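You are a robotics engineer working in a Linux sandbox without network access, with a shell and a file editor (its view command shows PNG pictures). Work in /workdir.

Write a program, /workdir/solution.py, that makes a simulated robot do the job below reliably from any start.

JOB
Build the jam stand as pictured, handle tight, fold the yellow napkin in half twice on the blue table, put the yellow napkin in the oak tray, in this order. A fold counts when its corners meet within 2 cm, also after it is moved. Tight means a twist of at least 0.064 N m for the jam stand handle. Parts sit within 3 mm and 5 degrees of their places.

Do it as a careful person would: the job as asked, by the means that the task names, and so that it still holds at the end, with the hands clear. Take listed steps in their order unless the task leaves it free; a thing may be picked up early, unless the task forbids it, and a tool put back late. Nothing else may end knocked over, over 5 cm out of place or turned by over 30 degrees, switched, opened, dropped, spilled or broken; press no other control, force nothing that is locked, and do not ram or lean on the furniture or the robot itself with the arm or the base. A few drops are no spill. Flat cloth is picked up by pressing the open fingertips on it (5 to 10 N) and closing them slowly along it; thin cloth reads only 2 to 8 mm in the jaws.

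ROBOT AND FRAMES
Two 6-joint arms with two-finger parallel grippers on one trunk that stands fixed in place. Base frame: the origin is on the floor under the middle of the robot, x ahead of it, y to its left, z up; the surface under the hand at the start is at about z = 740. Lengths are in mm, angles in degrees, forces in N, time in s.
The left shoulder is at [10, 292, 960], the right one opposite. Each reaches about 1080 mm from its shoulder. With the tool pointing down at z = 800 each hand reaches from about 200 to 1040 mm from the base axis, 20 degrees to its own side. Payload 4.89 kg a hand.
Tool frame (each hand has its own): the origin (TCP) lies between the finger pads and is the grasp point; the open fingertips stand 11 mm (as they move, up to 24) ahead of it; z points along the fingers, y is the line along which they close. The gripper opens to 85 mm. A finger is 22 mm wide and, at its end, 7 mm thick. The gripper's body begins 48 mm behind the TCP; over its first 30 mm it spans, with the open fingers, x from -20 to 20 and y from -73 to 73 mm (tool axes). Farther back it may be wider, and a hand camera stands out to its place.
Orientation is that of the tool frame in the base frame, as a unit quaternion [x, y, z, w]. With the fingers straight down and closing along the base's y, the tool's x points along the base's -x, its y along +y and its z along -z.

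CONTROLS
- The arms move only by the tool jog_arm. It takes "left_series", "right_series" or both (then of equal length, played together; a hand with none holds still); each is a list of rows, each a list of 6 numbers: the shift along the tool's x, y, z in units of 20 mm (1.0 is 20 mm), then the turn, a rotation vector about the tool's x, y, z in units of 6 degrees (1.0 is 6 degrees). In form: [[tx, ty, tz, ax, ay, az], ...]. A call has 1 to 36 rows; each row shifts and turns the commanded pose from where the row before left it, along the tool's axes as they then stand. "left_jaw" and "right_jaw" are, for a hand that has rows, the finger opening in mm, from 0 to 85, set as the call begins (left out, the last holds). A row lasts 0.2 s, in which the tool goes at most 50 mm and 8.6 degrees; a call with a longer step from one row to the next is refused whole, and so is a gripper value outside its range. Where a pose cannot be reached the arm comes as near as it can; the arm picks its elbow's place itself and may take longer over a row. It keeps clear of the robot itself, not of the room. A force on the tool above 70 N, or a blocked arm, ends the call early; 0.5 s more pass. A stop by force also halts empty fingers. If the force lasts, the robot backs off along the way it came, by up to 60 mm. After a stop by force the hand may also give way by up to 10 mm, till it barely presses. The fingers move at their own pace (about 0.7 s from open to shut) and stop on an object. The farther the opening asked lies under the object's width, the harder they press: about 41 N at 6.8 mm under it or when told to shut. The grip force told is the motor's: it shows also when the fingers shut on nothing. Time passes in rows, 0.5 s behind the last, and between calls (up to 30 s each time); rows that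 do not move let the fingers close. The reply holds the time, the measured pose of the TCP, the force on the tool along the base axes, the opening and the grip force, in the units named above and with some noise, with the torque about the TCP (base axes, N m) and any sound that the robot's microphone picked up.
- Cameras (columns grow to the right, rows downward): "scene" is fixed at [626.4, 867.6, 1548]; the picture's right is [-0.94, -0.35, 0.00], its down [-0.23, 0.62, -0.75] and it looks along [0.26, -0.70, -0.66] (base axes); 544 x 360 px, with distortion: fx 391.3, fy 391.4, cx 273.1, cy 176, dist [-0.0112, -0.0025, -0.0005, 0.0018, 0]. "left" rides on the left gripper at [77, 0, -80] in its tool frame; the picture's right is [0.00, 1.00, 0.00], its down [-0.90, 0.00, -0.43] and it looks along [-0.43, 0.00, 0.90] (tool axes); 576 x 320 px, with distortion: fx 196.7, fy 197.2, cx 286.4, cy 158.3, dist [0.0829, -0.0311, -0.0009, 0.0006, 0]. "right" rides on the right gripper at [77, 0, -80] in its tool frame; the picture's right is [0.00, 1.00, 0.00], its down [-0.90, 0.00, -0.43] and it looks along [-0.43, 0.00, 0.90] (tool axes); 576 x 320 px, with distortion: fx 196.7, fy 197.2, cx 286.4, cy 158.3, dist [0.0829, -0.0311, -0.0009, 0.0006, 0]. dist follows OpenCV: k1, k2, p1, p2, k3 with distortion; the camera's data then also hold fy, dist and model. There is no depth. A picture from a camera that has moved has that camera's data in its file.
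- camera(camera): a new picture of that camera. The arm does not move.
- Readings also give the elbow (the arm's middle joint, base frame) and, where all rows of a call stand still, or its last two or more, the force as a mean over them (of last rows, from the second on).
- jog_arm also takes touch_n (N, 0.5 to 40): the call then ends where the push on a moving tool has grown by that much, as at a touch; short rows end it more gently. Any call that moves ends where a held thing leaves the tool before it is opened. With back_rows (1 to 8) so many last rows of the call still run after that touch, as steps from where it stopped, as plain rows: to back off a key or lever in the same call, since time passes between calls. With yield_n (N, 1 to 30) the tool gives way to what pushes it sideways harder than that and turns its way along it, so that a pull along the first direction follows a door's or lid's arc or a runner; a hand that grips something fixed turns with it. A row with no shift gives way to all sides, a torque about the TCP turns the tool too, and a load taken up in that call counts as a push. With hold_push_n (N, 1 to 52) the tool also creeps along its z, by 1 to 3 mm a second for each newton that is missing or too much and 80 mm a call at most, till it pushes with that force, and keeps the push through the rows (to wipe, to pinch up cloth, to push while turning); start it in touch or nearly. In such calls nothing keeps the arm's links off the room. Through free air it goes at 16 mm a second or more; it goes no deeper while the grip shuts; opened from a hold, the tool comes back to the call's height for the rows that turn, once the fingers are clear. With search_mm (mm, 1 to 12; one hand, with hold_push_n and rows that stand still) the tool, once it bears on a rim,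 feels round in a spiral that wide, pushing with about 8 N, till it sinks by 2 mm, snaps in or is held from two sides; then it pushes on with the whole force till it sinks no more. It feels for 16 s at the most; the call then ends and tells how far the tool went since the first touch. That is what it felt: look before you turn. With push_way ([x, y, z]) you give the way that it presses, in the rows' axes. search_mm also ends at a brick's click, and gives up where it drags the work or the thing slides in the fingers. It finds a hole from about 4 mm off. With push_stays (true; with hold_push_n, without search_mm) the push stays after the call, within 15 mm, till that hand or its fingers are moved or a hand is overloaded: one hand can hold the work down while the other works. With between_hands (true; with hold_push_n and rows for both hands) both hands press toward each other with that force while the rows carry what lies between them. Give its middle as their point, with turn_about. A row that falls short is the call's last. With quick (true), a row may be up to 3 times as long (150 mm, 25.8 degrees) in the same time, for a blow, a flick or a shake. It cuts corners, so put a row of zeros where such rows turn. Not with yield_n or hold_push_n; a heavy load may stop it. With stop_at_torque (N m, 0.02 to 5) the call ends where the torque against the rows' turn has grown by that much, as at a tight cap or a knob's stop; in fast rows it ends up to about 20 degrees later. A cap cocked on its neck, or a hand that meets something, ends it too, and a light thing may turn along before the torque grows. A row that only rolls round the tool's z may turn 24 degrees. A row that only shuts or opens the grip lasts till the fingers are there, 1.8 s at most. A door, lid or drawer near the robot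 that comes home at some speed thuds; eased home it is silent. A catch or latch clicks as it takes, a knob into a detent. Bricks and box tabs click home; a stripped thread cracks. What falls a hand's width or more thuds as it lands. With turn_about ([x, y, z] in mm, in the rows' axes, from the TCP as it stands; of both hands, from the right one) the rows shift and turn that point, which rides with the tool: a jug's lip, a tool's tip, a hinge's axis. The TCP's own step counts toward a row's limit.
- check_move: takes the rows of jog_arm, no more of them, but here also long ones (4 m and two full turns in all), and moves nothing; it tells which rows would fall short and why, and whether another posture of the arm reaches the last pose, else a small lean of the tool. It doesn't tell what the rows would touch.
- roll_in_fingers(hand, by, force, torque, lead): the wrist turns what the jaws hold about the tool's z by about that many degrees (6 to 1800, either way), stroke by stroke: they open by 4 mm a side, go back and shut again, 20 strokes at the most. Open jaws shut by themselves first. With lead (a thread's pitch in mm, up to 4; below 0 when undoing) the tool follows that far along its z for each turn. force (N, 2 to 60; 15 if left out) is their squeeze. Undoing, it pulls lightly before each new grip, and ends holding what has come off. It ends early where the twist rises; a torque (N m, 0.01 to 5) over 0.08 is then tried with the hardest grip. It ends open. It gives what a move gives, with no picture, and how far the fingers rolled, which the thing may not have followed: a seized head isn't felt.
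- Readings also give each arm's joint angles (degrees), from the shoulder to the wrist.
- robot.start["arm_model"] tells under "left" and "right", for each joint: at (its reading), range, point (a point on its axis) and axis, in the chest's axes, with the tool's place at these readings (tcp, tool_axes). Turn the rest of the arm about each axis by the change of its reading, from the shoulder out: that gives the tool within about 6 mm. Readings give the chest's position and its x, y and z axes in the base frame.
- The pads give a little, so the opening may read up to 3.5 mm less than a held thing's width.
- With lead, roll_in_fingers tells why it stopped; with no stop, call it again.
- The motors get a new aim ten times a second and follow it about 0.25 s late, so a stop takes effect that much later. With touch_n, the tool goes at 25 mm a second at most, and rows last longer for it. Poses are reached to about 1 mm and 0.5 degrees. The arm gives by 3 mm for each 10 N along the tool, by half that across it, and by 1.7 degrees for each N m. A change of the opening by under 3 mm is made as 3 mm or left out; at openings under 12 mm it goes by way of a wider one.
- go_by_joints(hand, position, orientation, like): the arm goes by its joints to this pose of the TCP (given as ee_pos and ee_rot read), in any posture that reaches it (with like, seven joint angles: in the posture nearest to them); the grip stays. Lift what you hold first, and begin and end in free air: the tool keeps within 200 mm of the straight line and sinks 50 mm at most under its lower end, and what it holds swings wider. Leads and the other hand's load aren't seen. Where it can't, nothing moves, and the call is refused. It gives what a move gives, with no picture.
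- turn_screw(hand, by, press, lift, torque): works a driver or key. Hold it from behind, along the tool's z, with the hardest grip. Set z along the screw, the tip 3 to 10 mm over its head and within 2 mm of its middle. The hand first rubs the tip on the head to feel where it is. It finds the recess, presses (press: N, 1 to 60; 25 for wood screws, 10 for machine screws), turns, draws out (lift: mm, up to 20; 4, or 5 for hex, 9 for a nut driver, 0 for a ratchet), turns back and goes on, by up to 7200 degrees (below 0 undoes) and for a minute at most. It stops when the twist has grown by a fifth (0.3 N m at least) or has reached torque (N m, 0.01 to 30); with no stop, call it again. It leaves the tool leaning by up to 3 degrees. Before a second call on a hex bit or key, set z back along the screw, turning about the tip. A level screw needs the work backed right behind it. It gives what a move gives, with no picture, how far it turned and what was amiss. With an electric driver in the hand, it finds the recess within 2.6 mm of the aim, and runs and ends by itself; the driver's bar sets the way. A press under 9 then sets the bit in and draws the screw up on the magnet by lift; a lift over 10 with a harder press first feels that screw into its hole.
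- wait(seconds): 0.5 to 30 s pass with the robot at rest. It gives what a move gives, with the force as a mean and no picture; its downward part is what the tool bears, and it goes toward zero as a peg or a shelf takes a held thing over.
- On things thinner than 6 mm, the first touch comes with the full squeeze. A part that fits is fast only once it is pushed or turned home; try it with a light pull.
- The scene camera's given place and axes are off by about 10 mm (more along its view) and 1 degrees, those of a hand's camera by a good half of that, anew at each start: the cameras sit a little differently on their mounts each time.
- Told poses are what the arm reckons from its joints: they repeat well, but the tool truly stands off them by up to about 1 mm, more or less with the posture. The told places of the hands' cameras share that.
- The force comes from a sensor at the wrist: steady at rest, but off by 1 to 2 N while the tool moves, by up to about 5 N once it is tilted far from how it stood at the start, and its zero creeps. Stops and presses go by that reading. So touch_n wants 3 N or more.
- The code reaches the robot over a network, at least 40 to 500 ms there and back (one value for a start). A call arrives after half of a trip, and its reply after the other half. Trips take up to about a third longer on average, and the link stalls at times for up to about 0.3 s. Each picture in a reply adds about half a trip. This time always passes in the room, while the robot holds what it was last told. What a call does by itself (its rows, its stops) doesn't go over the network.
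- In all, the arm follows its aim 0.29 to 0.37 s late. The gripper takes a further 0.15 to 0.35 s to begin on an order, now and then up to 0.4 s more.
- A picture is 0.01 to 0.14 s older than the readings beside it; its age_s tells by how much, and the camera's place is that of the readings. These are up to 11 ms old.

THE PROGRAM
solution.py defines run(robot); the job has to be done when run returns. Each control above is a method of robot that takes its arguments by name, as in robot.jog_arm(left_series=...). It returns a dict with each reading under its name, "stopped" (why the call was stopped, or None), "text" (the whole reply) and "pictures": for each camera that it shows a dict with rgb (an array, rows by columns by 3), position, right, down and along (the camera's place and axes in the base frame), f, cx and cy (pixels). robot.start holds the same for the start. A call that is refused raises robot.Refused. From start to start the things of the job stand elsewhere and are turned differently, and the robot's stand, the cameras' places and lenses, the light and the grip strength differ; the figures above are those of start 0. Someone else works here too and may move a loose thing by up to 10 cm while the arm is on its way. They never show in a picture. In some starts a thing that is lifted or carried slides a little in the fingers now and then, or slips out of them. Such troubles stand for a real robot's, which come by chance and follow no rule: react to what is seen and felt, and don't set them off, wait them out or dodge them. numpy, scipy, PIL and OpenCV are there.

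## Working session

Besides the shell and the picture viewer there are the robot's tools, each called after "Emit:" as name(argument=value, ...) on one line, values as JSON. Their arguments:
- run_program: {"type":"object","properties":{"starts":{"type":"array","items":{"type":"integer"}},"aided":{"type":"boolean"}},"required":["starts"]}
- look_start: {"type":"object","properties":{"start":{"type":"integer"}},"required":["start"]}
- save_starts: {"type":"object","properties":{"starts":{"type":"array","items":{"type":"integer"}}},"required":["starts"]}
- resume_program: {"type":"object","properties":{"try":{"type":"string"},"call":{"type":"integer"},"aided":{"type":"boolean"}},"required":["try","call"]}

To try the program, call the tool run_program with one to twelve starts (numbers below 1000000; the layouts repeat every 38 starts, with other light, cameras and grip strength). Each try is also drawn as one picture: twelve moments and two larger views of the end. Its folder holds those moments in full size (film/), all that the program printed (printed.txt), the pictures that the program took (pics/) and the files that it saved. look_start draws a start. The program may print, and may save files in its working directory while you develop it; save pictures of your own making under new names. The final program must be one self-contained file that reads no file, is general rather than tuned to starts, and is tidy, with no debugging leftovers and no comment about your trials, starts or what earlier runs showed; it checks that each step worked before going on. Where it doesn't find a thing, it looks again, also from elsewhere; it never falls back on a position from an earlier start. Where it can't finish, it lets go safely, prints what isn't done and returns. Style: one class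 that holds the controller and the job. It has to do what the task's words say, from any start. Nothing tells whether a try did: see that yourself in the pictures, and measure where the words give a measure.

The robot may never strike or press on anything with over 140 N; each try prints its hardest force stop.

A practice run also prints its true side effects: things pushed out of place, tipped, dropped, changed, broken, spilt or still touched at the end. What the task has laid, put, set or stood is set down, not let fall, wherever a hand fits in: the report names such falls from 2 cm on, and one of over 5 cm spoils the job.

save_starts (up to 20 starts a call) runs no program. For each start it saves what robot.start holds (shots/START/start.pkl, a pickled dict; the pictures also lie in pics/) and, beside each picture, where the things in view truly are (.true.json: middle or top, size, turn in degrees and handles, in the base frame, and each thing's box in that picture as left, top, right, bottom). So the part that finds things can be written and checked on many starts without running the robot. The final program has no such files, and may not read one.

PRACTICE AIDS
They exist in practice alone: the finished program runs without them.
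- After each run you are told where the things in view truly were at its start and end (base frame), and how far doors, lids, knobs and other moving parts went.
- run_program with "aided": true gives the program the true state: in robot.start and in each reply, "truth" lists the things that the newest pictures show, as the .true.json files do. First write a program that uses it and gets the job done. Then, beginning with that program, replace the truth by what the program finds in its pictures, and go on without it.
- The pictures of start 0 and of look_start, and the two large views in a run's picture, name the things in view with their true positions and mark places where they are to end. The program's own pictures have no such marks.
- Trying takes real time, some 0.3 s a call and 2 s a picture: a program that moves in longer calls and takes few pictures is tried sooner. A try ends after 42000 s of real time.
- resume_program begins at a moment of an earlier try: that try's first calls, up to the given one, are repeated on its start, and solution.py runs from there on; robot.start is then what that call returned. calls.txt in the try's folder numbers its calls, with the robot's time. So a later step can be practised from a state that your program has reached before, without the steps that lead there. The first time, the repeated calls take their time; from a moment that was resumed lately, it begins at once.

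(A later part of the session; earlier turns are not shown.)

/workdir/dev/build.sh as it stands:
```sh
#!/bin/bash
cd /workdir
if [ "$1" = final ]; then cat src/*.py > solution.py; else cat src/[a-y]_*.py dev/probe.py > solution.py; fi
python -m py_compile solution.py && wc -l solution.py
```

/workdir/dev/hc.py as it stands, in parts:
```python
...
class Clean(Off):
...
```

```bash
cd /workdir && sed -n 760,1110p solution.py
```

```text
                vacant = seat[0] == part and self.loose[carrier] and seat not in self.riders[carrier]
                if vacant and self.lacking(part) and (part not in RIMS or seat == self.last_set):
                    self.note_seated(view, carrier, seat)
        if part in RIMS and self.tight and not self.last_set and self.loose['base'] and self.lacking(part):
            self.note_perched(view, part)
        found = [thing for form in FORMS[part] if self.lacking(part) for thing in self.search(view, form, centre, 290)]
        for _, form, place in sorted(found, key=lambda thing: -thing[0]):
            self.note_loose(part, form, place)

    def survey(self, first):
        """Looks over the parts, from one lookout after another, until each is found where it now is."""
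        for x, y in LOOKOUTS[first:] + LOOKOUTS[:first]:
            self.travel(*self.overlook('right', (x, y, TABLE), 360), jaw=85)
            view = self.look('right')
            for name, places in self.loose.items():
                fits = [(old,) + self.refine(view, name, old) for old in places]
                places[:] = [old if sight < 0.5 else new for old, new, sight, match in fits
                             if sight < 0.3 or match > 0.55]
            for part in filter(self.lacking, PARTS):
                self.find_more(view, part, (x + 60, y))
            if not any(map(self.lacking, PARTS)):
                return
        raise self.Hitch('not found: ' + ', '.join(filter(self.lacking, PARTS)))

    def confirm(self, name, index=0, view=None):
        """Takes a close look at a loose thing just before acting on it.

        Too little of the base is in sight from close by to follow it, so its place is only checked and corrected.
        """
        old, view = self.loose[name][index], view or self.look('right')
        if name == 'base':
            place, sight, match = self.refine(view, name, old, play=(6, 6, 0, 3), reach=3)
            there = match > 0.62 and apart(place, old) < 4
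            place = old + wrap(place - old, 180) * sight / (sight + 0.5)
        else:
            place, sight, match = self.refine(view, name, old)
            there = match > 0.5
        if sight < 0.08 or not there:
            raise self.Hitch(f'the {name} is no longer where it was')
        self.loose[name][index] = place
        return place

    def stance(self, carrier, offset):
        """Looks straight down on the spoon in a hole: its slant, and the angle by which its bowl is turned."""
        due = shifted(self.loose[carrier][0], offset)
        camera = CAMERA + self.mounting['right'][:3] @ CAMERA_AXES * (1, 1, 0)
        poses = [(due[:3] + 226 * UP - R @ camera, R) for R in (rz(due[3] + yaw) @ DOWN for yaw in (0, 45, 90))]
        for pose in [pose for pose in poses if self.reaches('right', *pose)] or poses[-1:]:
            self.travel(*pose, jaw=85)
            view = self.look('right')
            due = shifted(self.confirm(carrier, view=view), offset)
            place = self.bowl(view, due, 'glow' if carrier == 'base' else 'tint')
            if place is not None:
                break
        else:
            place = due
        turned, lean = wrap(place[3] - due[3], 360), np.degrees(apart(place, due) / SHAPES['spoon'].level)
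        return spin(np.cross(UP, (place - due)[:3]), lean) if lean > 2.4 else np.eye(3), turned * (abs(turned) > 3.5)

    # ---- Taking and setting parts ----

    def grip(self, name, foot, axes, width, source):
        """Shuts the right hand on a part and notes how the part sits in it. One that leans reads wider at first."""
        self.stay(['right'], jaw=max(width - 11, 0))
        if not -3 < self.width('right') - width < 3 + width / 12:
            raise self.Hitch(f'the {name} is not in the jaws')
        p, R = self.pose('right')
        self.held = SimpleNamespace(name=name, foot=(foot - p) @ R * (1, 0, 1), axes=R.T @ axes,
                                    width=width, source=source, taken=(p, R))
        if source != 'block':
            self.loose[source].sort(key=lambda place: apart(place, p))
            del self.loose[source][0]

    def check_held(self):
        if abs(self.width('right') - self.held.width) > 3.5:
            raise self.Hitch(f'the {self.held.name} has slipped out')

    def release(self):
        """Opens the right hand and draws it back from the part."""
        held, self.held = self.held, None
        self.stay(['right'], jaw=held.width + 14)
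        p, R = self.aim['right']
        self.go('right', p - 60 * (R[:, 2] if R[2, 2] > -0.8 else -UP), step=20)

    def take_standing(self, name, yaws, source, offset=(0, 0, 0), slant=np.eye(3)):
        """Takes the highest or else the nearest standing part, with the yaw that leaves the hand most room."""
        height, opening, width = GRIPS[name]
        index = int(np.argmin([place[0] - 10 * place[2] for place in self.loose[source]]))
        fallen, before = perched(self.loose[source][index]), shifted(self.loose[source][index], offset)
        grip, opening = before[:3] + height * slant[:, 2], opening + 12 * fallen
        for lean in range(0, 40, 3):
            tool = ry(-lean) @ DOWN
            choices = [slant @ rz(yaw) for yaw in yaws
                       if self.reaches('right', np.r_[grip[:2], max(960, grip[2] + 150)], slant @ rz(yaw) @ tool, 8)]
            if choices:
                break
        else:
            raise self.Hitch(f'the {name} is out of reach')
        room = self.room([(grip, axes @ tool) for axes in choices], opening, but=before)
        axes = choices[np.argmax(np.minimum(room, 14) - np.arange(len(choices)) / 10)]
        self.travel(grip + 60 * UP, axes @ tool, jaw=opening)
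        place = before if fallen else shifted(self.confirm(source, index), offset)
        axes = rz(wrap(place[3] - before[3], 180)) @ axes
        self.come_down(place[:3] + (height + lean / 6) * axes[:, 2], axes @ tool, opening)
        self.grip(name, place[:3], axes, width, source)
        self.go('right', self.aim['right'][0] + 22 * axes[:, 2], step=8)

    def come_down(self, p, R, opening):
        """Lowers the open right hand round a standing part."""
        if self.move({'right': [(p + 52 * UP, R), (p, R)]}, opening, step=5, touch_n=6):
            raise self.Hitch('the fingers met something on their way down')

    def lying_grip(self, name, place):
        """The best way to take a lying part. It is direct if the part can be stood up in that grip."""
        part, plans = LYING[name], []
        along = rz(place[3]) @ ry(-part.slope)[:, 0]
        point = place[:3] + part.height * UP + (part.grip - part.middle) * along
        indirect = [(pitch, flip) for pitch in (63, 76, 90, 104, 117) for flip in (0, 180)]
        for roll in range(-44, 45, 2):
            down = spin(along, roll) @ unit(along * along[2] - UP)
            axes = np.c_[down, np.cross(along, down), along]
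            for pitch, flip in [(part.pitch, 0)] + indirect:
                R, direct = axes @ ry(-pitch) @ DOWN @ rz(flip), (pitch, flip) == (part.pitch, 0)
                if direct:
                    cost = abs(roll) + 40 * (abs(roll) > 26)
                else:
                    cost = abs(roll) + 22 + abs(pitch - 90) / 3 + askew(R, self.aim['right'][1]) / 20
                plans.append(SimpleNamespace(point=point, R=R, axes=axes, roll=roll, direct=direct, cost=cost))
        room = np.min([self.room([(point - back * plan.R[:, 2], plan.R) for plan in plans], part.width + 11, but=place)
                       for back in (15, 55, 95)], 0)
        for k in np.argsort([plan.cost for plan in plans] + 8 * np.maximum(4 - room, 0)):
            if all(self.reaches('right', point - back * plans[k].R[:, 2], plans[k].R, 12) for back in (15, 95)):
                return plans[k]
        raise self.Hitch(f'the {name} is out of reach')

    def take_lying(self, name):
        """Takes a lying part so that it can be stood up. Where that can't be done as it lies,
        lays it down anew, nearer by and across the arm, and tells so by returning False."""
        source, part = 'lying ' + name, LYING[name]
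        plan = self.lying_grip(name, self.loose[source][0])
        for _ in range(3):
            self.travel(plan.point - 95 * plan.R[:, 2], plan.R, jaw=max(60, part.width + 20))
            plan = self.lying_grip(name, self.confirm(source))
            if askew(plan.R, self.aim['right'][1]) < 25:
                break
        else:
            raise self.Hitch(f'the {name} does not lie still')
        point, R, axes = plan.point, plan.R, plan.axes
        self.move({'right': [(point - 85 * R[:, 2], R), (point - (40 + part.width / 2) * R[:, 2], R)]},
                  jaw=1.1 * part.width + 10, step=15)
        self.go('right', point - 8 * R[:, 2], R, step=2.5, touch_n=4)
        if abs(plan.roll) > 14:
            self.stay(['right'], jaw=part.width + 4)
            self.go('right', point - 8 * R[:, 2], R, step=2, touch_n=3)
        p, R = self.pose('right')
        x, z = np.linalg.solve(np.array([UP, axes[:, 2]]) @ R[:, ::2], [point[2] - p[2], (point - p) @ axes[:, 2]])
        if z > self.tip(part.width) + 2:
            raise self.Hitch(f'the fingers did not get round the {name}')
        turn = wrap(-90 - self.loose[source][0][3], 360)
        self.grip(name, p + R @ (x, 0, z) - part.grip * axes[:, 2], R @ plan.R.T @ axes, part.width, source)
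        self.go('right', p - 50 * R[:, 2], R, step=15)
        if not plan.direct:
            self.put_aside([rz(turn + more) @ R for more in (0, -30, 30, -60, 60, -90, 90, 180)],
                           self.held.axes @ ry(-part.pitch) @ DOWN)
        return plan.direct

    def put_aside(self, turns, regrip=np.eye(3)):
        """Sets the held part down where the table is free, with the hand in the first of some turns that will do.

        regrip: the turn of the hand, in its own axes, with which the part is to be taken again.
        """
        spots = []
        for rank, R in enumerate(turns):
            z = TABLE - np.vstack(self.held_bodies(np.zeros(3), R))[:, 2].min()
            next_grip = R @ regrip
            points = np.mgrid[740:1010:20, -540:-200:25, z:z + 1].reshape(3, -1).T
            rooms = np.min([self.room([(p, S) for p in points], self.held.width + 14) for S in (R, next_grip)], 0)
            spots += [(min(room, 22) - apart(p, self.aim['right'][0]) / 25 - 6 * rank, p, R, next_grip)
                      for p, room in zip(points, rooms)]
        p, R = next(((p, R) for _, p, R, S in sorted(spots, key=lambda spot: -spot[0])
                     if self.reaches('right', p + 40 * UP, R)
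                     and self.reaches('right', p - 60 * S[:, 2] - (25, 0, 0), S)), self.held.taken)
        self.travel(p + 25 * UP, R)
        if self.touch_down(p, R, 18, 10) > 8 and self.held.source.startswith('lying'):
            raise self.Hitch(f'the {self.held.name} does not come down on its foot')
        self.release()

    def holding_at(self, place, yaw):
        """The pose of the right hand that stands the held part upright at a place."""
        R = rz(yaw) @ self.held.axes.T
        return place[:3] - R @ self.held.foot, R

    def bring(self, offset, yaw, hover):
        """Carries the held part to above its seat, looks at the base again and gives the pose that seats it.

        Where the close look fails, the base is looked for from above, and that view decides whether it has moved.
        """
        self.check_held()
        unmoved = False
        for _ in range(3):
            base = self.loose['base'][0]
            p, R = self.holding_at(shifted(base, offset), base[3] + yaw)
            self.travel(p + hover, R)
            self.check_held()
            if unmoved:
                return p, R
            try:
                base = self.confirm('base')
                return self.holding_at(shifted(base, offset), base[3] + yaw)
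            except self.Hitch:
                self.find_base_again()
                unmoved = apart(self.loose['base'][0], base) < 3
        raise self.Hitch('the base does not stay in its place')

    def find_base_again(self):
        """Looks for the base from higher up, with the held part out of the way."""
        old = self.loose['base'][0]
        p, R = self.aim['right']
        self.go('right', self.raised('right', p, R, 1000))
        for shift in ((110, 0), (110, -100), (110, 100), (190, 0)):
            self.travel(np.r_[old[:2] + shift, 1020], DOWN)
            found = self.search(self.look('right'), 'base', old, 150)
            if found:
                self.loose['base'] = [found[0][2]]
                return
        raise self.Hitch('the base is not found')

    def touch_down(self, p, R, above, below):
        """Lowers the right hand past a pose until it bears on something. Tells how far above the pose that is."""
        start = self.aim['right'][0]
        self.move({'right': [(np.r_[start[:2], max(start[2], p[2] + above)], None), (p + above * UP, R)]}, step=12)
        self.go('right', p - below * UP, R, step=2, touch_n=5)
        self.check_held()
        return self.pose('right')[0][2] - p[2]

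    @staticmethod
    def likeliest(pokes, depth):
        """Where a seat most likely is, from the spots at which a part came down and the heights at which it stopped.

        A part drops in within less than a millimetre of its seat's middle, and dips a little within about two.
        """
        spots = np.mgrid[-8:8.1:0.2, -8:8.1:0.2].transpose(1, 2, 0)
        belief, rim = (1 + (spots ** 2).sum(2) / 5) ** -2.5, max(0.9 * depth, pokes[:, 2].max())
        for poke in pokes:
            off = np.linalg.norm(spots - poke[:2], axis=2)
            enters, dips = (1 / (1 + np.exp((off - reach) / blur)) for reach, blur in ((0.7, 0.12), (1.9, 0.35)))
            if poke[2] < rim - 0.78 * depth:
                belief *= enters + 0.001
            else:
                belief *= (1 - 0.95 * enters) * (dips + 0.02 if poke[2] < rim - 1 else 1 - 0.75 * dips)
        return spots.reshape(-1, 2)[gaussian_filter(belief, 2.5).argmax()]

    def seat(self, p, R):
        """Lowers the held part into its seat, feeling round for that as long as it lands on the rim.

        Tells how far above the given pose it has come to rest.
        """
        depth, foot = DEPTHS[self.held.name], p + R @ self.held.foot
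        spot, above, pokes = np.zeros(2), depth + 8, np.zeros((0, 3))
        for _ in range(18):
            height = self.touch_down(p + np.r_[spot, 0], R, above, 8)
            at, S = self.pose('right')
            slid = height - pokes[:, 2].max(initial=-depth)
            if slid > 2.5 and height - slid > 0.8 * depth and len(pokes) > 1:
                pokes[:, 2] += slid
            pokes = np.vstack([pokes, np.r_[(at + S @ self.held.foot - foot)[:2], height]])
            if height < max(0.45 * depth, pokes[:, 2].max() - 0.78 * depth):
                return height
            spot = self.likeliest(pokes, depth)
            above = max(pokes[:, 2].max() + 2.5, pokes[:, 2].min() + depth * (pokes[:, 2].min() < 0.75 * depth) + 1.5)
        raise self.Hitch(f'the {self.held.name} does not go into its seat')

    def put_back(self):
        """Sets down what the right hand still holds, where it was taken."""
        if self.held and abs(self.width('right') - self.held.width) < 3.5:
            p, R = self.held.taken
            self.travel(p + 30 * UP, R)
            if self.held.source == 'block':
                self.seat(p, R)
            else:
                self.touch_down(p, R, 22, 6)
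            self.release()

    def withdraw(self, hand):
        """Lets go of whatever a hand touches, and takes it up and away."""
        self.stay([hand], jaw=min(self.width(hand) + 14, 85))
        p, R = self.aim[hand]
        p = p - 40 * R[:, 2] + 10 * UP
        with suppress(self.Hitch):
            self.move({hand: [(p, R), (self.raised(hand, p, R, 1000), R)]}, step=25)
        p, R = self.park(hand)[0]
        self.send(self.robot.go_by_joints, [hand], hand=hand, position=p.tolist(),
                  orientation=Rotation.from_matrix(R).as_quat().tolist(),
                  like=list(self.robot.start[hand + '_joint angles']))

    def recover(self):
        """Frees both hands after a hitch and forgets where the loose parts were."""
        with suppress(self.Hitch):
            self.put_back()
        self.held = self.last_set = None
        for hand in HANDS:
            if np.linalg.norm(self.aim[hand][0] - self.park(hand)[0][0]) > 10:
                with suppress(self.Hitch):
                    self.withdraw(hand)
        self.loose = {form: [] for form in self.loose}

    # ---- The jam stand ----

    def stand_handle(self):
        """Stands the handle on the start of the stud's thread."""
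        if self.take_lying('handle'):
            p, R = self.bring((0, 0, BASE_TOP + THREAD), 5 - self.loose['base'][0][3], (-12, 0, 32))
            error = self.touch_down(p + (0, 14, -THREAD), R, 14, 12)
            if self.seat(p + error * UP, R) < -THREAD / 2:
                raise self.Hitch('the handle has come down beside its stud')
            self.release()
            self.riders['base'].append(SEATS['base'][0])

    def tighten_handle(self):
        """Screws the handle down by its knob while the left hand holds the base."""
        base = self.loose['base'][0]
        self.travel(base[:3] + 215 * UP, rz(30) @ DOWN, jaw=85)
        base = self.confirm('base')
        R = rz(-55) @ ry(-40) @ DOWN @ rz(-90)
        spot, via = shifted(base, (0, 50, RECESS_FLOOR))[:3], ((600, 60, 980), rz(20) @ DOWN)
        self.move({'left': [via, self.by_tips(spot + 90 * UP - 50 * R[:, 2], R), self.by_tips(spot + 22 * UP, R)]},
                  jaw=0)
        self.go('left', *self.by_tips(spot - 5 * UP, R), step=3, touch_n=4)
        self.stay(['left'], hold_push_n=12, push_stays=True, push_way=(-UP @ R).tolist())
        self.go('right', base[:3] + (BASE_TOP + THREAD + KNOB_AT - 3) * UP, jaw=45, step=20)
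        self.stay(['right'], jaw=25)
        if self.width('right') < 26:
            self.riders['base'].clear()
            raise self.Hitch('the handle is not standing on its stud')
        for _ in range(2):
            self.send(self.robot.roll_in_fingers, ['right'], hand='right', by=1440, force=15, torque=0.1, lead=1.0)
            if self.reply['stopped']:
                break
        if 'rose to the torque' not in (self.reply['stopped'] or ''):
            raise self.Hitch('the handle does not get tight')
        self.tight = True
        self.go('right', self.aim['right'][0] + 60 * UP, jaw=50, step=20)
        p = self.aim['left'][0]
        self.move({'left': [(p + 40 * UP, R), (p + 90 * UP - 50 * R[:, 2], R), via] + self.park('left')})

    def fit_part(self, name, offset):
        """Takes a pot, a lid or a spoon and sets it into its seat.

        A pot that has fallen over, or a pot or lid that has fallen onto the stand, is only stood on the table.
        """
        if name == 'spoon' and self.riders['block']:
```

```bash
cd /workdir && sed -n 1110,1383p solution.py; ls runs/053_start3059 runs/053_start3059/pics | head -90; cat dev/probe.py; cat dev/hc.py
```

```text
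        if name == 'spoon' and self.riders['block']:
            yaw, rider = 0, min(self.riders['block'])
            slant, turned = self.stance('block', rider[1])
            self.take_standing(name, [self.loose['block'][0][3] + wrap(turned, 180)], 'block', rider[1], slant)
            self.riders['block'].remove(rider)
        elif name == 'spoon':
            yaw = -self.loose['base'][0][3]
            if offset[0] > 0:
                raise self.Hitch('a fallen spoon can not be brought into the far hole')
            if not self.take_lying(name):
                return
        elif self.loose[name]:
            yaw, fallen = -90 * np.sign(offset[1]), any(map(perched, self.loose[name]))
            self.take_standing(name, yaw / 6 * np.array([3, 4, 2, 5, 1, 6, 0, -1, -2, -3, -4, -5, -6]), name)
            if fallen:
                self.put_aside([self.aim['right'][1], DOWN])
                return
        else:
            if self.take_lying(name):
                self.put_aside([rz(yaw) @ self.held.axes.T for yaw in (0, -25, 25)])
            return
        self.seat(*self.bring(offset, yaw, (DEPTHS[name] + 22) * UP))
        self.release()
        self.last_set = name, offset
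        self.note_seated(self.look('right'), 'base', self.last_set)

    def straighten_spoon(self, offset):
        """Turns a seated spoon in its hole until its bowl is in line with the base.

        The bowl is taken by its faces, at its very top, where the shut fingers can pass the knob of the handle.
        """
        for _ in range(4):
            off = self.stance('base', offset)[1]
            if not off:
                return
            top = shifted(self.loose['base'][0], np.add(offset, (2 * np.sign(offset[0]), 0, 129)))
            last = -90 * np.sign(off)
            p, R = top[:3], rz(top[3] + np.clip(last + off, -35, 35)) @ DOWN
            self.travel(p + 60 * UP, R, jaw=40)
            self.come_down(p, R, 40)
            self.stay(['right'], jaw=0)
            self.go('right', p, rz(top[3] + last) @ DOWN)
            self.stay(['right'], jaw=14)
            self.go('right', p + 60 * UP, step=20)
        raise self.Hitch('a spoon can not be set in line with the base')

    def build_stand(self):
        """Looks at the parts and does the next step of the leaflet, until every part is seen in its seat."""
        self.calibrate('right')
        hitches = 0
        for _ in range(32):
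            try:
                self.survey(first=max(hitches - 1, 0))
                empty = [seat for seat in SEATS['base'] if seat not in self.riders['base']]
                if not empty:
                    for _, offset in SEATS['base'][-2:]:
                        self.straighten_spoon(offset)
                    return
                if empty[0][0] == 'handle':
                    self.stand_handle()
                elif not self.tight:
                    self.tighten_handle()
                else:
                    self.fit_part(*empty[0])
                hitches = 0
            except self.Hitch:
                hitches += 1
                if hitches == len(LOOKOUTS):
                    raise
                self.recover()
        raise self.Hitch('its parts do not come together')

    # ---- The napkin ----

    def find_table_edge(self, views):
        """The x of the table's near edge, from the views that were taken above the table."""
        points = self.grid((600, self.napkin.centre[1]), 150, TABLE, 0.5)[:, ::20]
        edges = []
        for view in views:
            blue, seen = self.sample(view, view.colours['table'], points)
            rise = gaussian_filter1d(blue, 4, axis=0, order=1)
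            found = [points[i, j, 0] for j, i in enumerate(rise[:450].argmax(0))
                     if seen[max(i - 12, 0):i + 12, j].all() and rise[i, j] > 0.05]
            if len(found) > 8 and view.eye[0] > np.median(found) + 10:
                edges.append(np.median(found))
        if not edges:
            raise self.Hitch('the edge of the table is not found')
        return np.median(edges)

    def look_at_napkin(self, hand, centre, z=TABLE + 2):
        """The folded napkin, seen from above; from a second place too if it is not all in sight."""
        views = []
        for shift, distance in (((0, 0, 0), 300), ((60, 40 * SIDE[hand], 0), 330)):
            self.go(hand, *self.overlook(hand, np.r_[centre[:2], TABLE] + shift, distance), jaw=85)
            views.append(self.look(hand))
            napkin = self.cloth(views, centre, z)
            if napkin is not None and napkin.whole:
                break
        if napkin is None:
            raise self.Hitch('the napkin is not found')
        return napkin

    def hems(self, napkin, point, yaw):
        """How far from a point the napkin's right and left hem are, along a line that is turned by yaw from y."""
        along, across = ((napkin.points - point[:2]) @ rz(yaw)[:2, :2]).T if napkin else np.zeros((2, 0))
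        near = across[abs(along) < 10]
        if len(near) < 200:
            raise self.Hitch('the napkin is not where it should be')
        low, high = np.percentile(near, [2, 98])
        return low - (high - low) / 48, high + (high - low) / 48

    def pinch_up(self, points, turns):
        """Pinches flat cloth with each hand: gathers it while pressing on it, then shuts on it firmly."""
        hands = HANDS
        for force in (8, 10, 10):
            self.move({hand: [self.by_tips(points[hand] + height * UP, turns[hand], PINCH) for height in (70, 4)]
                       for hand in hands}, jaw=PINCH, step=30)
            self.stay(hands, rows=4, hold_push_n=force)
            self.stay(hands, jaw=7, rows=4, hold_push_n=force)
            self.stay(hands, jaw=0, rows=2)
            self.move({hand: [self.by_tips(points[hand] + 16 * UP, turns[hand])] for hand in hands}, step=8)
            hands = [hand for hand in hands if self.width(hand) < 0.8]
            if not hands:
                return
        raise self.Hitch('the napkin can not be pinched up')

    def take_at_edge(self, y, R, least):
        """Shuts the left hand, from below and above, on all the layers that hang over the table's edge.

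        The lower finger first feels for the side of the table, so that it can come up close beside it.
        """
        def lower_tip(x, z):
            return self.by_tips(np.array([x, y, TABLE + z]) + 31 * np.sign(R[2, 1]) * R[:, 1], R, 62)

        rim = self.table_edge - 11 * abs(R[0, 0])
        way = [lower_tip(rim - 57, 18), lower_tip(rim - 42, -23), lower_tip(rim - 5, -23)]
        self.move({'left': way}, jaw=62, step=30)
        if self.go('left', *lower_tip(rim + 5, -23), step=1.5, touch_n=3):
            rim = (self.pose('left')[0] - lower_tip(0, -23)[0])[0]
        for gap in (EDGE_GAP, 1):
            self.move({'left': [lower_tip(rim - gap, -23), lower_tip(rim - gap, -14)]})
            self.go('left', *self.by_tips((rim - gap, y, TABLE + 3), R), jaw=0, step=4)
            self.stay(['left'], rows=1)
            if self.width('left') >= least:
                return
            self.stay(['left'], jaw=30)
            self.move({'left': [lower_tip(rim - 57, 18), lower_tip(rim - 42, -23)]}, jaw=62, step=30)
        raise self.Hitch('the corners of the napkin are not all in the jaws')

    def fold_once(self):
        """Lifts the napkin by its middle line and lays it down doubled, its corners just over the table's edge."""
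        views = self.calibrate('left')
        self.napkin = self.cloth(views, self.aim['left'][0])
        self.table_edge = self.find_table_edge(views)
        turns = {hand: rz(-SIDE[hand] * 90) @ DOWN for hand in HANDS}

        def both(x, y, z, yaw=0, tilt=0):
            return {hand: self.by_tips((x, y, TABLE + z) + SIDE[hand] * half * rz(yaw)[:, 1],
                                       rz(yaw) @ ry(tilt) @ turns[hand]) for hand in HANDS}

        for _ in range(3):
            napkin, half = self.napkin, self.napkin.size[1] / 2 - INSET
            self.move({hand: [both(*napkin.centre[:2], 190, napkin.yaw)[hand]] for hand in HANDS}, jaw=85)
            views = [self.look(hand) for hand in HANDS]
            self.napkin = self.cloth(views, napkin.centre)
            if self.napkin is None:
                raise self.Hitch('the napkin is not found')
            if apart(self.napkin.centre, napkin.centre) < 5 and abs(self.napkin.yaw - napkin.yaw) < 1.2:
                break
        else:
            raise self.Hitch('the napkin does not lie still')
        centre, yaw = (self.napkin.centre + napkin.centre) / 2, napkin.yaw
        edge, hang = self.table_edge, napkin.size[0] / 2 - GATHER
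        left, right = (self.hems(self.cloth([view], centre), centre, yaw)[side] for view, side in zip(views, (1, 0)))
        (x, y, _), half = centre + (left + right) / 2 * rz(yaw)[:, 1], (left - right) / 2 - PINCH_INSET
        self.pinch_up({hand: np.array([x, y, TABLE]) + SIDE[hand] * half * rz(yaw)[:, 1] for hand in HANDS},
                      {hand: rz(yaw) @ turns[hand] for hand in HANDS})
        crest = edge - OVERHANG + hang
        for way, step in (([(x, y, hang + 25, yaw), (edge - 27, y, hang + 25)], 25),
                          ([(edge - 27, y, hang - 66), (edge + 23, y, hang - 81, 0, 7), (crest - 76, y, 44, 0, 20),
                            (crest, y, 9, 0, 25)], 15)):
            self.move({hand: [both(*stop)[hand] for stop in way] for hand in HANDS}, step=step)
            if min(map(self.width, HANDS)) < 0.8:
                raise self.Hitch('the napkin has slipped out')
        self.crest = np.array([[crest, y - half], [crest, y + half]])
        self.stay(['left'], jaw=25)
        p, R = self.aim['left']
        self.move({'left': [(p - 25 * R[:, 2] + 10 * UP, R), (p + 90 * UP, R)]}, step=30)
        self.napkin = self.look_at_napkin('left', (edge + 80, y + 60))
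        if self.napkin.size.min() > 0.62 * napkin.size[0]:
            raise self.Hitch('the napkin does not lie doubled')

    def fold_again(self):
        """Turns the right half over onto the left: the left hand leads its corners, the right hand its crease."""
        right, left = self.hems(self.napkin, (self.table_edge + 16, 0), 0)
        start, span, width = right + INSET, left - right - 2 * INSET + 4, self.crest[1, 1] - self.crest[0, 1] - 2
        level, upright = ry(-70) @ rz(-90) @ DOWN, rz(90) @ DOWN
        self.move({'left': [((640, right + 280, 880), ry(-30) @ rz(-60) @ DOWN),
                            ((560, right + 210, 830), ry(-60) @ rz(-90) @ DOWN)]}, jaw=62)
        self.take_at_edge(start, level, 0.8)
        ways = {hand: [] for hand in HANDS}
        for k in range(1, 17):
            angle = 180 * k / 16
            done, bulge = k / 32 + (1 - np.cos(np.radians(angle))) / 4, np.sin(np.radians(angle))
            z = TABLE + min(200 * np.sqrt(done * (1 - done)) if done < 0.5 else 100, 0.6 * (1 - done) * span)
            corners = self.table_edge - 2 + 2 * done, start + span * done, z + 3 + 11 * done
            crease = np.r_[self.crest[0] + (-10 * min(1, k / 3) - 17 * bulge, width * done), z + 9 + 14 * bulge]
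            lean = spin((1, -1, 0), 12 * done) @ ry(25 * max(0, 1 - k / 5))
            ways['left'].append(self.by_tips(corners, level @ rz(-angle)))
            ways['right'].append(self.by_tips(crease, lean @ rz(-angle) @ upright))
        self.move(ways, step=20)
        for hand, opening, way in (('left', 14, ((-35, 0, 0), (-50, 0, 60))),
                                   ('right', 22, ((0, 0, 30), (-40, -60, 100)))):
            self.stay([hand], jaw=opening)
            self.move({hand: [(self.aim[hand][0] + shift, None) for shift in way]}, step=15)
        self.napkin = self.look_at_napkin('right', (self.table_edge + 80, left - 110))
        if self.napkin.size.max() > 0.65 * (left - right):
            raise self.Hitch('the napkin does not lie in quarters')

    def find_tray(self):
        """The tray as the right hand sees it from the side, where it is out of the left hand's way."""
        for x, y, roll in ((850, 400, 42), (950, 400, 42), (750, 400, 42), (850, 300, 32)):
            self.go('right', *self.overlook('right', (x, y, TABLE), 560, roll), jaw=85)
            found = self.search(self.look('right'), 'tray', (x, y), 250)
            if found:
                return found[0][2]
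        raise self.Hitch('the tray is not found')

    def lay_in_tray(self):
        """Takes all four corners together, draws the napkin over the rim and lays it out in the tray.

        The fingers point along the leading hem until that is over the rim, so that it hangs high and stays flat.
        """
        y = self.hems(self.napkin, (self.table_edge + 16, 0), 0)[1] - 2 - INSET
        R = self.aim['left'][1]
        self.find_tray()
        self.go('left', (530, y, 820), R, jaw=50)
        self.take_at_edge(y, R, 2.3)
        raised, start = ry(-45) @ rz(90) @ DOWN, np.array([self.table_edge, y, TABLE])
        self.move({'left': [self.by_tips(start + (-6, 4, 28), raised),
                            self.by_tips(start + (45, 55, 66), rz(-30) @ raised)]}, step=15)
        tray = self.find_tray()
        corner, way_in, yaw = shifted(tray, (68, 58, 5))[:3], rz(45 + tray[3])[:, 0], tray[3]
        turns = [ry(-lean) @ rz(yaw) @ DOWN for lean in range(0, 45, 2)]
        R = next((R for R in turns if self.reaches('left', corner + 32 * UP, R, 38)), turns[-1])
        stops = (170, 85, rz(yaw) @ rx(-40) @ DOWN), (90, 30, R), (0, 8, R)
        self.move({'left': [self.by_tips(corner - back * way_in + z * UP, S) for back, z, S in stops]}, step=15)
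        self.go('left', *self.by_tips(corner + 11 * UP, R, 14), jaw=14)
        self.stay(['left'], rows=2)
        self.move({'left': [self.by_tips(corner + shift - 30 * R[:, 2], R, 20)
                            for shift in (11 * UP + 8 * way_in, 90 * UP)]}, step=15)
        self.move({'right': self.park('right')})
        self.napkin = self.look_at_napkin('left', tray, TABLE + 8)
        if apart(self.napkin.centre, tray) > 50 or self.napkin.size.max() > 240:
            raise self.Hitch('the napkin does not lie folded inside the tray')
        self.move({'left': self.park('left')})

    # ---- The whole job ----

    def do(self):
        steps = {'building the jam stand': self.build_stand, 'the first fold': self.fold_once,
                 'the second fold': self.fold_again, 'laying the napkin in the tray': self.lay_in_tray}
        for done, step in enumerate(steps.values()):
            try:
                step()
            except self.Hitch as hitch:
                self.recover()
                print(f'Not done: {", ".join(list(steps)[done:])} ({hitch}).')
                return
        print('The jam stand is built, and the napkin lies folded in the tray.')


def run(robot):
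    Job(robot).do()
runs/053_start3059:
calls.txt
film
film.png
pics
printed.txt
solution.py

runs/053_start3059/pics:
000_left.json
000_left.png
000_right.json
000_right.png
000_scene.json
000_scene.png
002_right.json
002_right.png
005_right.json
005_right.png
007_right.json
007_right.png
010_right.json
010_right.png
012_right.json
012_right.png
015_right.json
015_right.png
019_right.json
019_right.png
022_right.json
022_right.png
030_right.json
030_right.png
041_right.json
041_right.png
043_right.json
043_right.png
057_right.json
057_right.png
059_right.json
059_right.png
065_right.json
065_right.png
071_right.json
071_right.png
073_right.json
073_right.png
076_right.json
076_right.png
082_right.json
082_right.png
098_right.json
098_right.png
101_right.json
101_right.png
103_right.json
103_right.png
109_right.json
109_right.png
114_right.json
114_right.png
116_right.json
116_right.png
119_right.json
119_right.png
125_right.json
125_right.png
165_right.json
165_right.png
167_right.json
167_right.png
169_right.json
169_right.png
172_right.json
172_right.png
177_right.json
177_right.png
183_right.json
183_right.png
185_right.json
185_right.png
187_right.json
187_right.png
189_right.json
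189_right.png
199_right.json
199_right.png
201_right.json
201_right.png
204_right.json


# ======== development probe ========
import pickle, traceback, sys, copy
np.set_printoptions(precision=1, suppress=True, linewidth=220)
LOG = open('log.txt', 'w', buffering=1)
def log(*a): print(*a, file=LOG)
NAMES = dict(base='jam stand base', block='spoon block', lid='jam pot lid', marmalade='marmalade pot', raspberry='raspberry jam pot', handle='jam stand handle', tray='napkin tray', spoon='jam spoon')
NAMES.update({'lying ' + k: v for k, v in NAMES.items()})
def callers():
    f, out = sys._getframe(2), []
    while f:
        if f.f_code.co_name not in ('send', 'jog', 'move', 'go', 'stay', 'persist', 'do', 'run', 'build_stand', '<listcomp>', 'look') and isinstance(f.f_locals.get('self'), Job): out.append(f.f_code.co_name)
        f = f.f_back
    out = [x for i, x in enumerate(out) if i == 0 or x != out[i-1]]
    return '<'.join(out[:3])
class Probe(Job):
    n = 0; truth = []; calls = 0
    def send(self, control, hands, **a):
        self.calls += 1
        try: Job.send(self, control, hands, **a)
        except self.Hitch as e: self.calls -= 1; log('REFUSED', callers(), e); raise
        l = self.reply
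        extra = [x for x in l['text'].split('\n') if not x.startswith(('left_', 'right_', 'chest', 'time_s', 'left joints', 'right joints', 'stopped'))]
        for h in hands:
            log(self.calls, h[0].upper(), l['time_s'], callers(), l[h+'_ee_pos'], 'F', l.get(h+'_mean force', l[h+'_force']), 'w', l[h+'_width'], l[h+'_gripper_force'], (l['stopped'] or '').replace('\n', ' ')[:110], extra or '')
    def move(self, ways, *a, **k):
        r = Job.move(self, ways, *a, **k)
        for h in ways:
            d = self.pose(h)[0] - ways[h][-1][0]
            if not r and np.linalg.norm(d) > 4: log('   MISS', h, d)
        return r
    def stance(self, *a):
        r = Job.stance(self, *a); log('   STANCE', a, round(r[1], 1), round(askew(r[0], np.eye(3)), 1)); return r
    def look(self, hand):
        got = self.robot.camera(camera=hand); self.calls += 1; self.truth = got.get('truth') or []
        d = dict(got['pictures'][hand]); d['reply'] = {k: v for k, v in self.reply.items() if k != 'pictures'}; d['truth'] = self.truth
        view = self.make_view(hand, got['pictures'][hand])
        d['state'] = copy.deepcopy({k: getattr(self, k) for k in ('mounting', 'blue', 'loose', 'riders', 'held', 'table_edge')})
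        pickle.dump(d, open('p%03d_%s_%s.pkl' % (self.calls, hand, callers().replace('<', '-')), 'wb'))
        log(self.calls, 'LOOK', hand, callers())
        for t in self.truth:
            if t['name'] == 'yellow napkin' and self.table_edge:
                c = np.array(t['own_corners']); log('   NAP spread %.0f' % max(np.linalg.norm(a-b) for a in c for b in c), 'AD %.0f BC %.0f' % (np.linalg.norm(c[0]-c[3]), np.linalg.norm(c[1]-c[2])), c.astype(int).tolist(), t['top_z'])
        return view
    def true(self, name, place):
        T = [t for t in self.truth if t['name'] == NAMES[name]]
        if not T: return ''
        t = min(T, key=lambda t: apart(t.get('centre', t.get('top')), place))
        return 'off %s yaw %.1f z %s tilt %s' % (place[:2] - t.get('centre', t.get('top'))[:2], wrap(place[3] - t['yaw'] - 90, 90 if name == 'tray' else 180), t.get('foot_top_z'), t.get('tilt'))
    def refine(self, view, name, guess, **o):
        r = Job.refine(self, view, name, guess, **o)
        if sys._getframe(1).f_code.co_name != 'search' and 'survey' not in callers().split('<')[0]: log('   FIT', name, r[0], 'moved', r[0] - guess, 'sight %.2f match %.2f' % r[1:], self.true(name, r[0]))
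        return r
    def survey(self, **a):
        v = Job.survey(self, **a)
        for n, ps in self.loose.items():
            for p in ps: log('   AT', n, p, self.true(n, p))
        return v
    def cloth(self, *a, **k):
        r = Job.cloth(self, *a, **k); log('   CLOTH', r and (r.centre, round(r.yaw, 1), r.size, r.whole)); return r
    def solve_mounting(self, *a):
        r = Job.solve_mounting(self, *a); log('   MOUNT', r); return r
    def touch_down(self, *a, **k):
        r = Job.touch_down(self, *a, **k); log('   TOUCH %.1f' % r); return r
    def note_seated(self, view, carrier, seat):
        Job.note_seated(self, view, carrier, seat); log('   SITS', carrier, seat, seat in self.riders[carrier])
    def find_tray(self):
        r = Job.find_tray(self); log('   TRAY', r, self.true('tray', r)); return r
    def lying_grip(self, name, place):
        r = Job.lying_grip(self, name, place); log('   PLAN', name, place, r.direct, r.roll, round(r.cost)); return r
    def recover(self):
        log('HITCH', repr(sys.exc_info()[1])); Job.recover(self)
def run(robot):
    j = Probe(robot)
    try: j.do()
    except Exception: log('FAILED', traceback.format_exc()); print(traceback.format_exc()[-600:])
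    log('END', j.reply['time_s'])
"""offline views from clean runs"""
from h import *
import json
from PIL import Image
class Clean(Off):
    def __init__(s, run):
        Off.__init__(s); s.d=glob.glob('/workdir/runs/'+run)[0]
        calls=[l.split() for l in open(s.d+'/calls.txt')]
        cams=[int(c[0]) for c in calls if c[3]=='camera']
        pics=[f for f in sorted(glob.glob(s.d+'/pics/*.png')) if '/000_' not in f]
        s.pics=dict(zip(cams,pics))
    def at(s, call, width=85):
        f=s.pics[call]; hand=f[:-4].split('_')[-1]; d=json.load(open(f[:-3]+'json')); d['rgb']=np.array(Image.open(f).convert('RGB'))
        A=np.array([d[k] for k in ('right','down','along')]).T
        R=Rotation.from_matrix(A@CAMERA_AXES).as_matrix(); p=np.array(d['position'])-R@CAMERA
        s.reply=dict(s.reply); s.reply.update({hand+'_ee_pos':p,hand+'_ee_rot':Rotation.from_matrix(R).as_quat(),hand+'_width':width})
        return s.make_view(hand,d)
    def cal(s, hand='right'):
        calls=[c for c,f in s.pics.items() if hand in f.split('/')[-1]][:6]
        views=[s.at(c) for c in calls]; n=s.cloth(views[:1],(830,0)); s.mounting[hand]=s.solve_mounting(views,n.centre); return views
```

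```bash
cd /workdir/dev && cat > v53.py <<'E'
from hc import *
c=Clean('053_start3059')
ims=[]
for k in (95,97,102,139,141,150,155,161,170):
    im=Image.open(c.pics[k]).convert('RGB'); a=np.array(im); cv2.putText(a,str(k),(5,20),0,0.7,(255,255,0),2); ims.append(a)
Image.fromarray(np.vstack([np.hstack(ims[i:i+3]) for i in (0,3,6)])).save('/tmp/r0.png')
E
PYTHONPATH=. python v53.py; cd ..; dev/build.sh; tail -3 solution.py
```

```text
1457 solution.py
    try: j.do()
    except Exception: log('FAILED', traceback.format_exc()); print(traceback.format_exc()[-600:])
    log('END', j.reply['time_s'])Traceback (most recent call last):
  File "/workdir/dev/v53.py", line 1, in <module>
    from hc import *
  File "/workdir/dev/hc.py", line 2, in <module>
    from h import *
  File "/workdir/dev/h.py", line 6, in <module>
    exec(compile(src,'job','exec'), globals())
    ~~~~^^^^^^^^^^^^^^^^^^^^^^^^^^^^^^^^^^^^^^
  File "job", line 9, in <module>
    start=pickle.load(open('/workdir/shots/0/start.pkl','rb'))
    ^^^^^^
ModuleNotFoundError: No module named 'cv2'
```

View /tmp/r0.png

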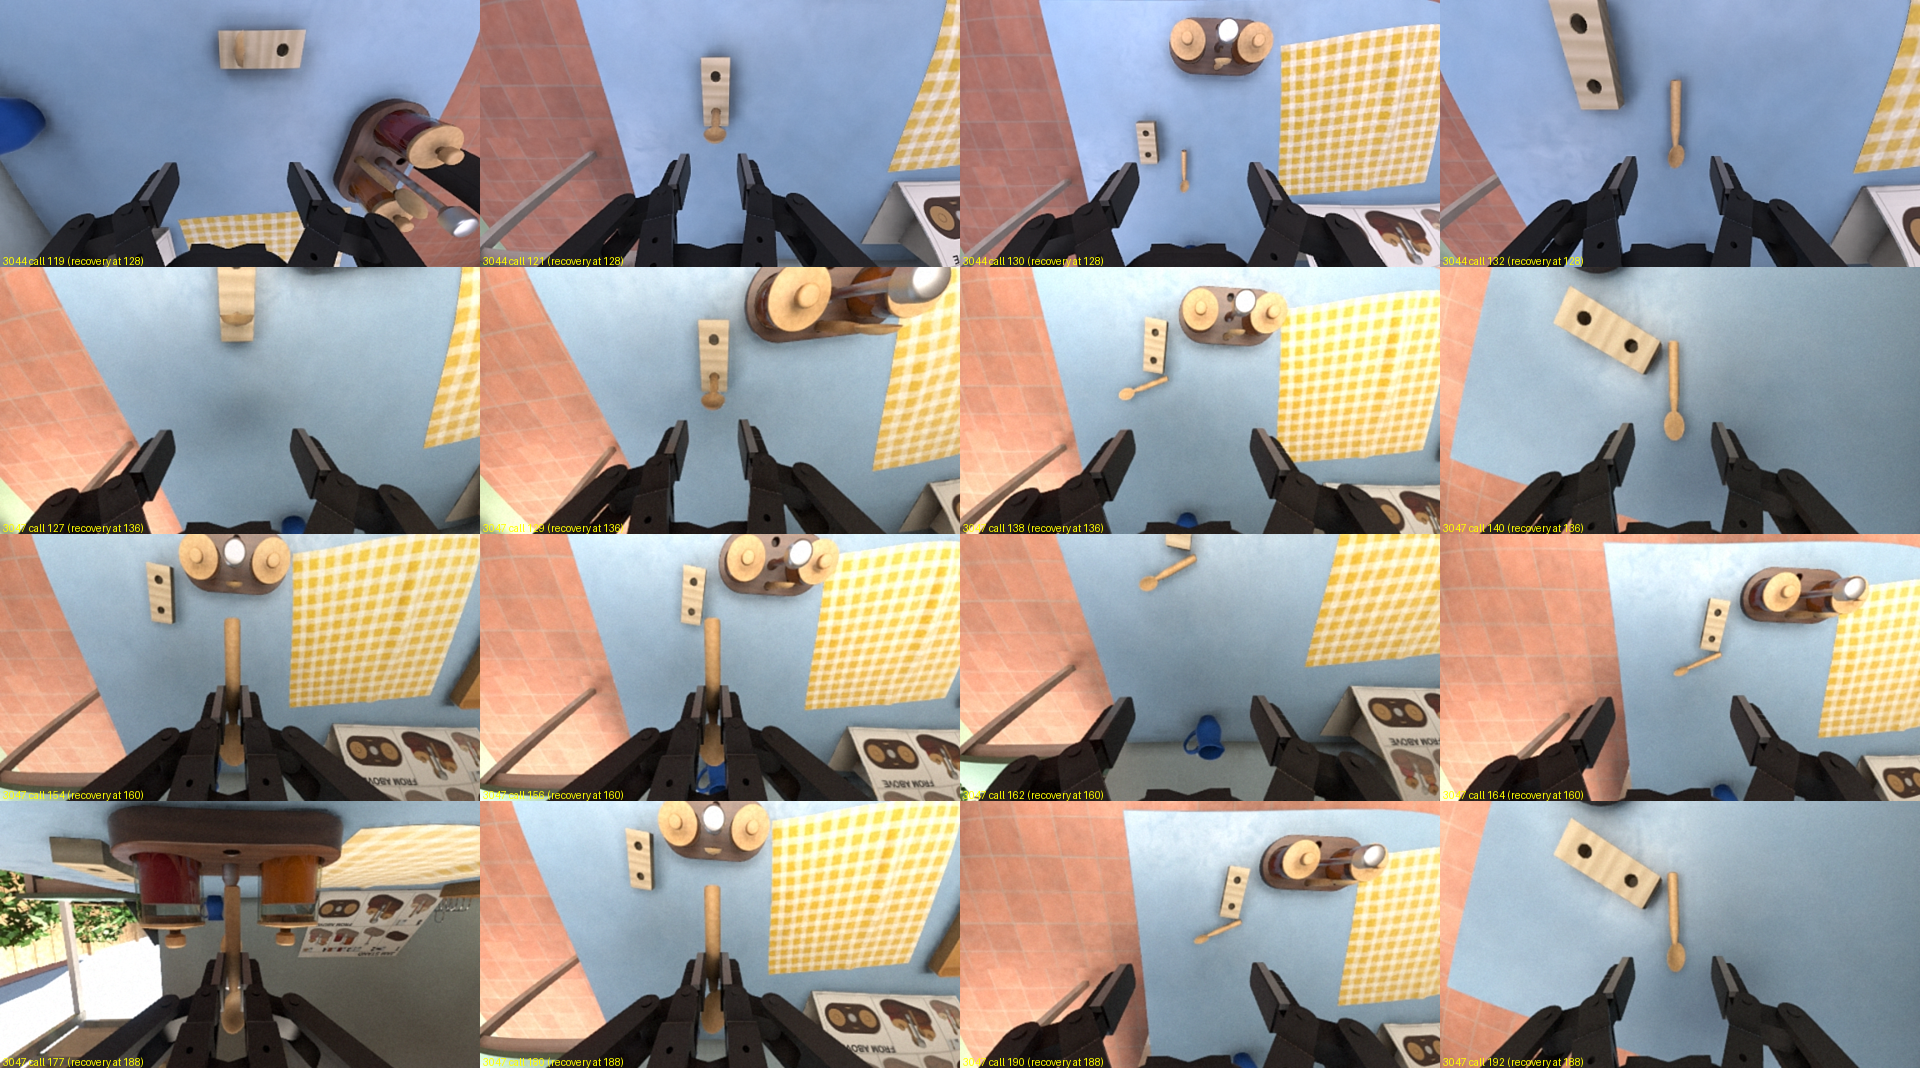

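```bash
cd /workdir/dev && echo $PYTHONPATH; python v53.py && echo ok
```

```text
ok
```

View /tmp/r0.png

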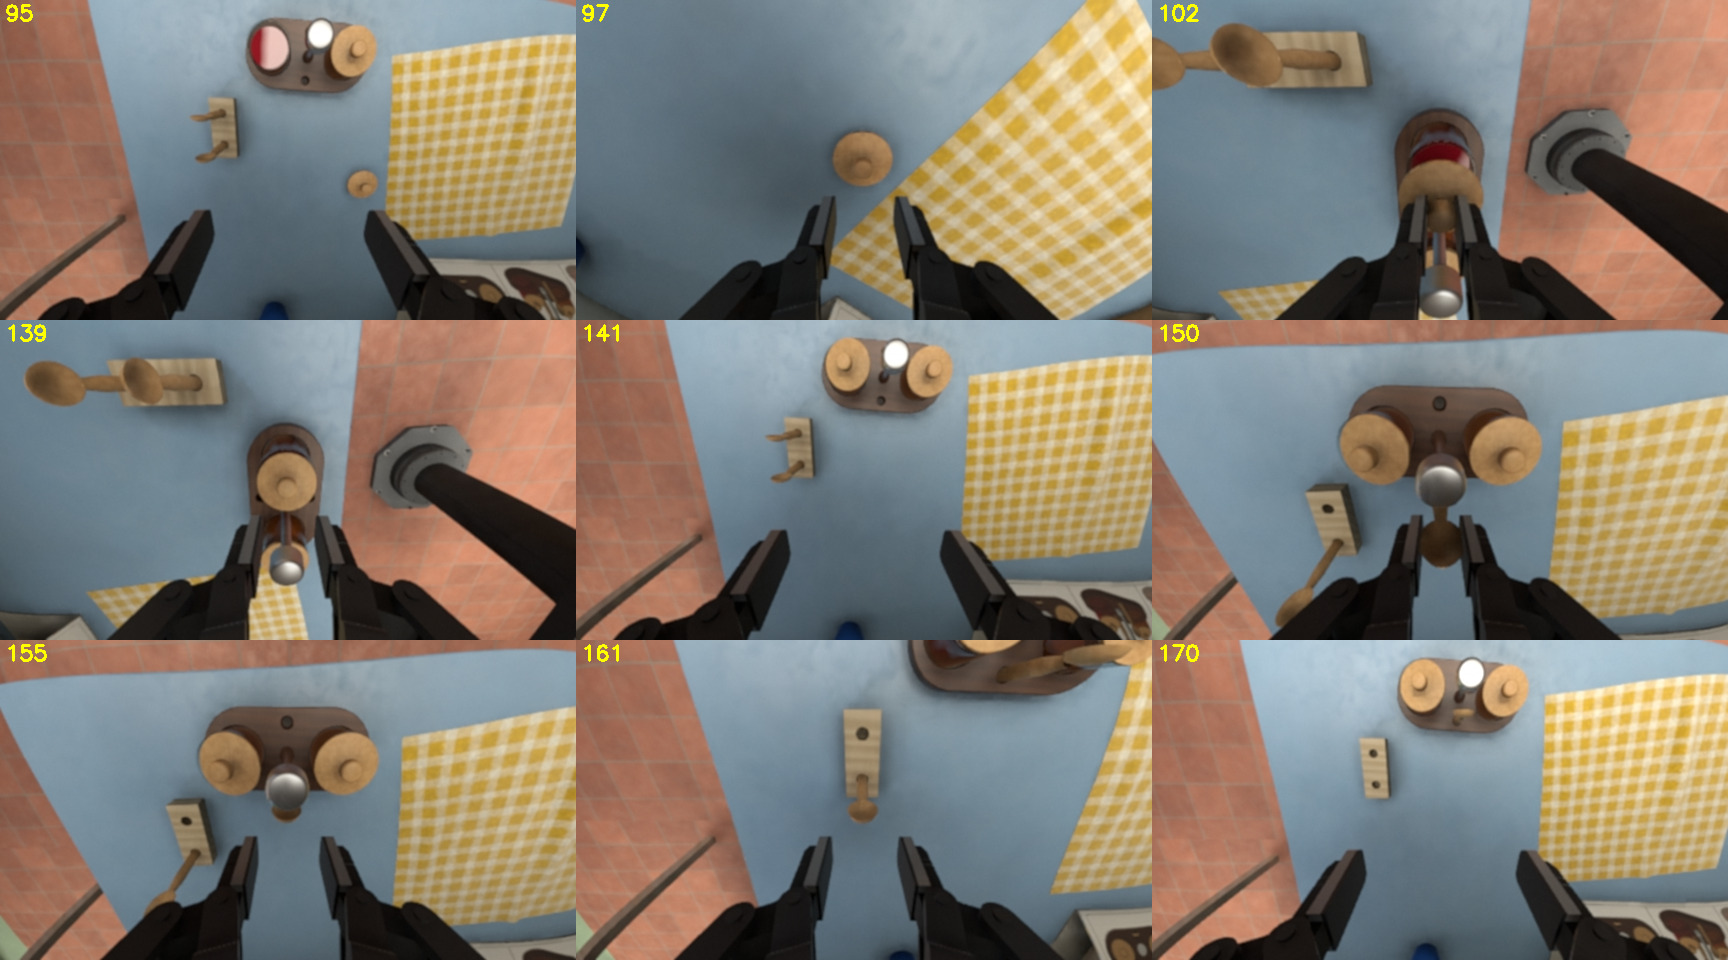

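Emit:
run_program(starts=[3059], aided=true)

```text
start 3059: the program ran to its end; ended at 569 s after 226 calls; force stops 0; side effects: none; picture: runs/054_start3059/film.png
truly, at the start (base frame, mm): jam stand base middle [685.0, -310.0, 755.0], turned -93.0 degrees; marmalade pot middle [808.0, -201.0, 770.0], turned -82.0 degrees; jam pot lid middle [899.0, -193.0, 754.0], turned -97.0 degrees; raspberry jam pot middle [792.0, -282.0, 770.0], turned -101.0 degrees; jam pot lid middle [896.0, -359.0, 754.0], turned -92.0 degrees; jam spoon middle [768.0, -445.0, 804.0], turned -90.0 degrees; jam spoon middle [820.0, -445.0, 804.0], turned -90.0 degrees; jam stand handle middle [1000.0, -255.0, 751.0], turned -169.0 degrees; yellow napkin middle [835.0, 25.0, 741.0], its own corners [[637.0, 177.0, 741.0], [679.0, -172.0, 741.0], [1034.0, -129.0, 741.0], [991.0, 221.0, 741.0]], 99% lying open; blue table top [960.0, 20.0, 740.0], turned -90.0 degrees; napkin tray top [800.0, 400.0, 745.0], turned -114.0 degrees; oak tray middle [800.0, 400.0, 757.0], turned -114.0 degrees; spoon block middle [794.0, -445.0, 751.0], turned -90.0 degrees
truly, at the end (base frame, mm): jam stand base middle [682.0, -309.0, 755.0], turned -93.0 degrees; marmalade pot middle [684.0, -256.0, 783.0], turned -119.0 degrees; jam pot lid middle [678.0, -362.0, 821.0], turned -54.0 degrees; raspberry jam pot middle [679.0, -362.0, 783.0], turned -59.0 degrees; jam pot lid middle [684.0, -256.0, 821.0], turned -139.0 degrees; jam spoon middle [713.0, -311.0, 804.0], turned -93.0 degrees; jam spoon middle [649.0, -308.0, 804.0], turned -93.0 degrees; jam stand handle middle [682.0, -309.0, 820.0], turned -37.0 degrees; yellow napkin middle [794.0, 402.0, 748.0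], its own corners [[906.0, 447.0, 747.0], [907.0, 442.0, 747.0], [906.0, 442.0, 748.0], [906.0, 448.0, 746.0]], 26% lying open; blue table top [960.0, 20.0, 740.0], turned -90.0 degrees; napkin tray top [800.0, 400.0, 745.0], turned -114.0 degrees; oak tray middle [800.0, 400.0, 757.0], turned -114.0 degrees; spoon block middle [794.0, -445.0, 751.0], turned -90.0 degrees
The jam stand is built, and the napkin lies folded in the tray.
```

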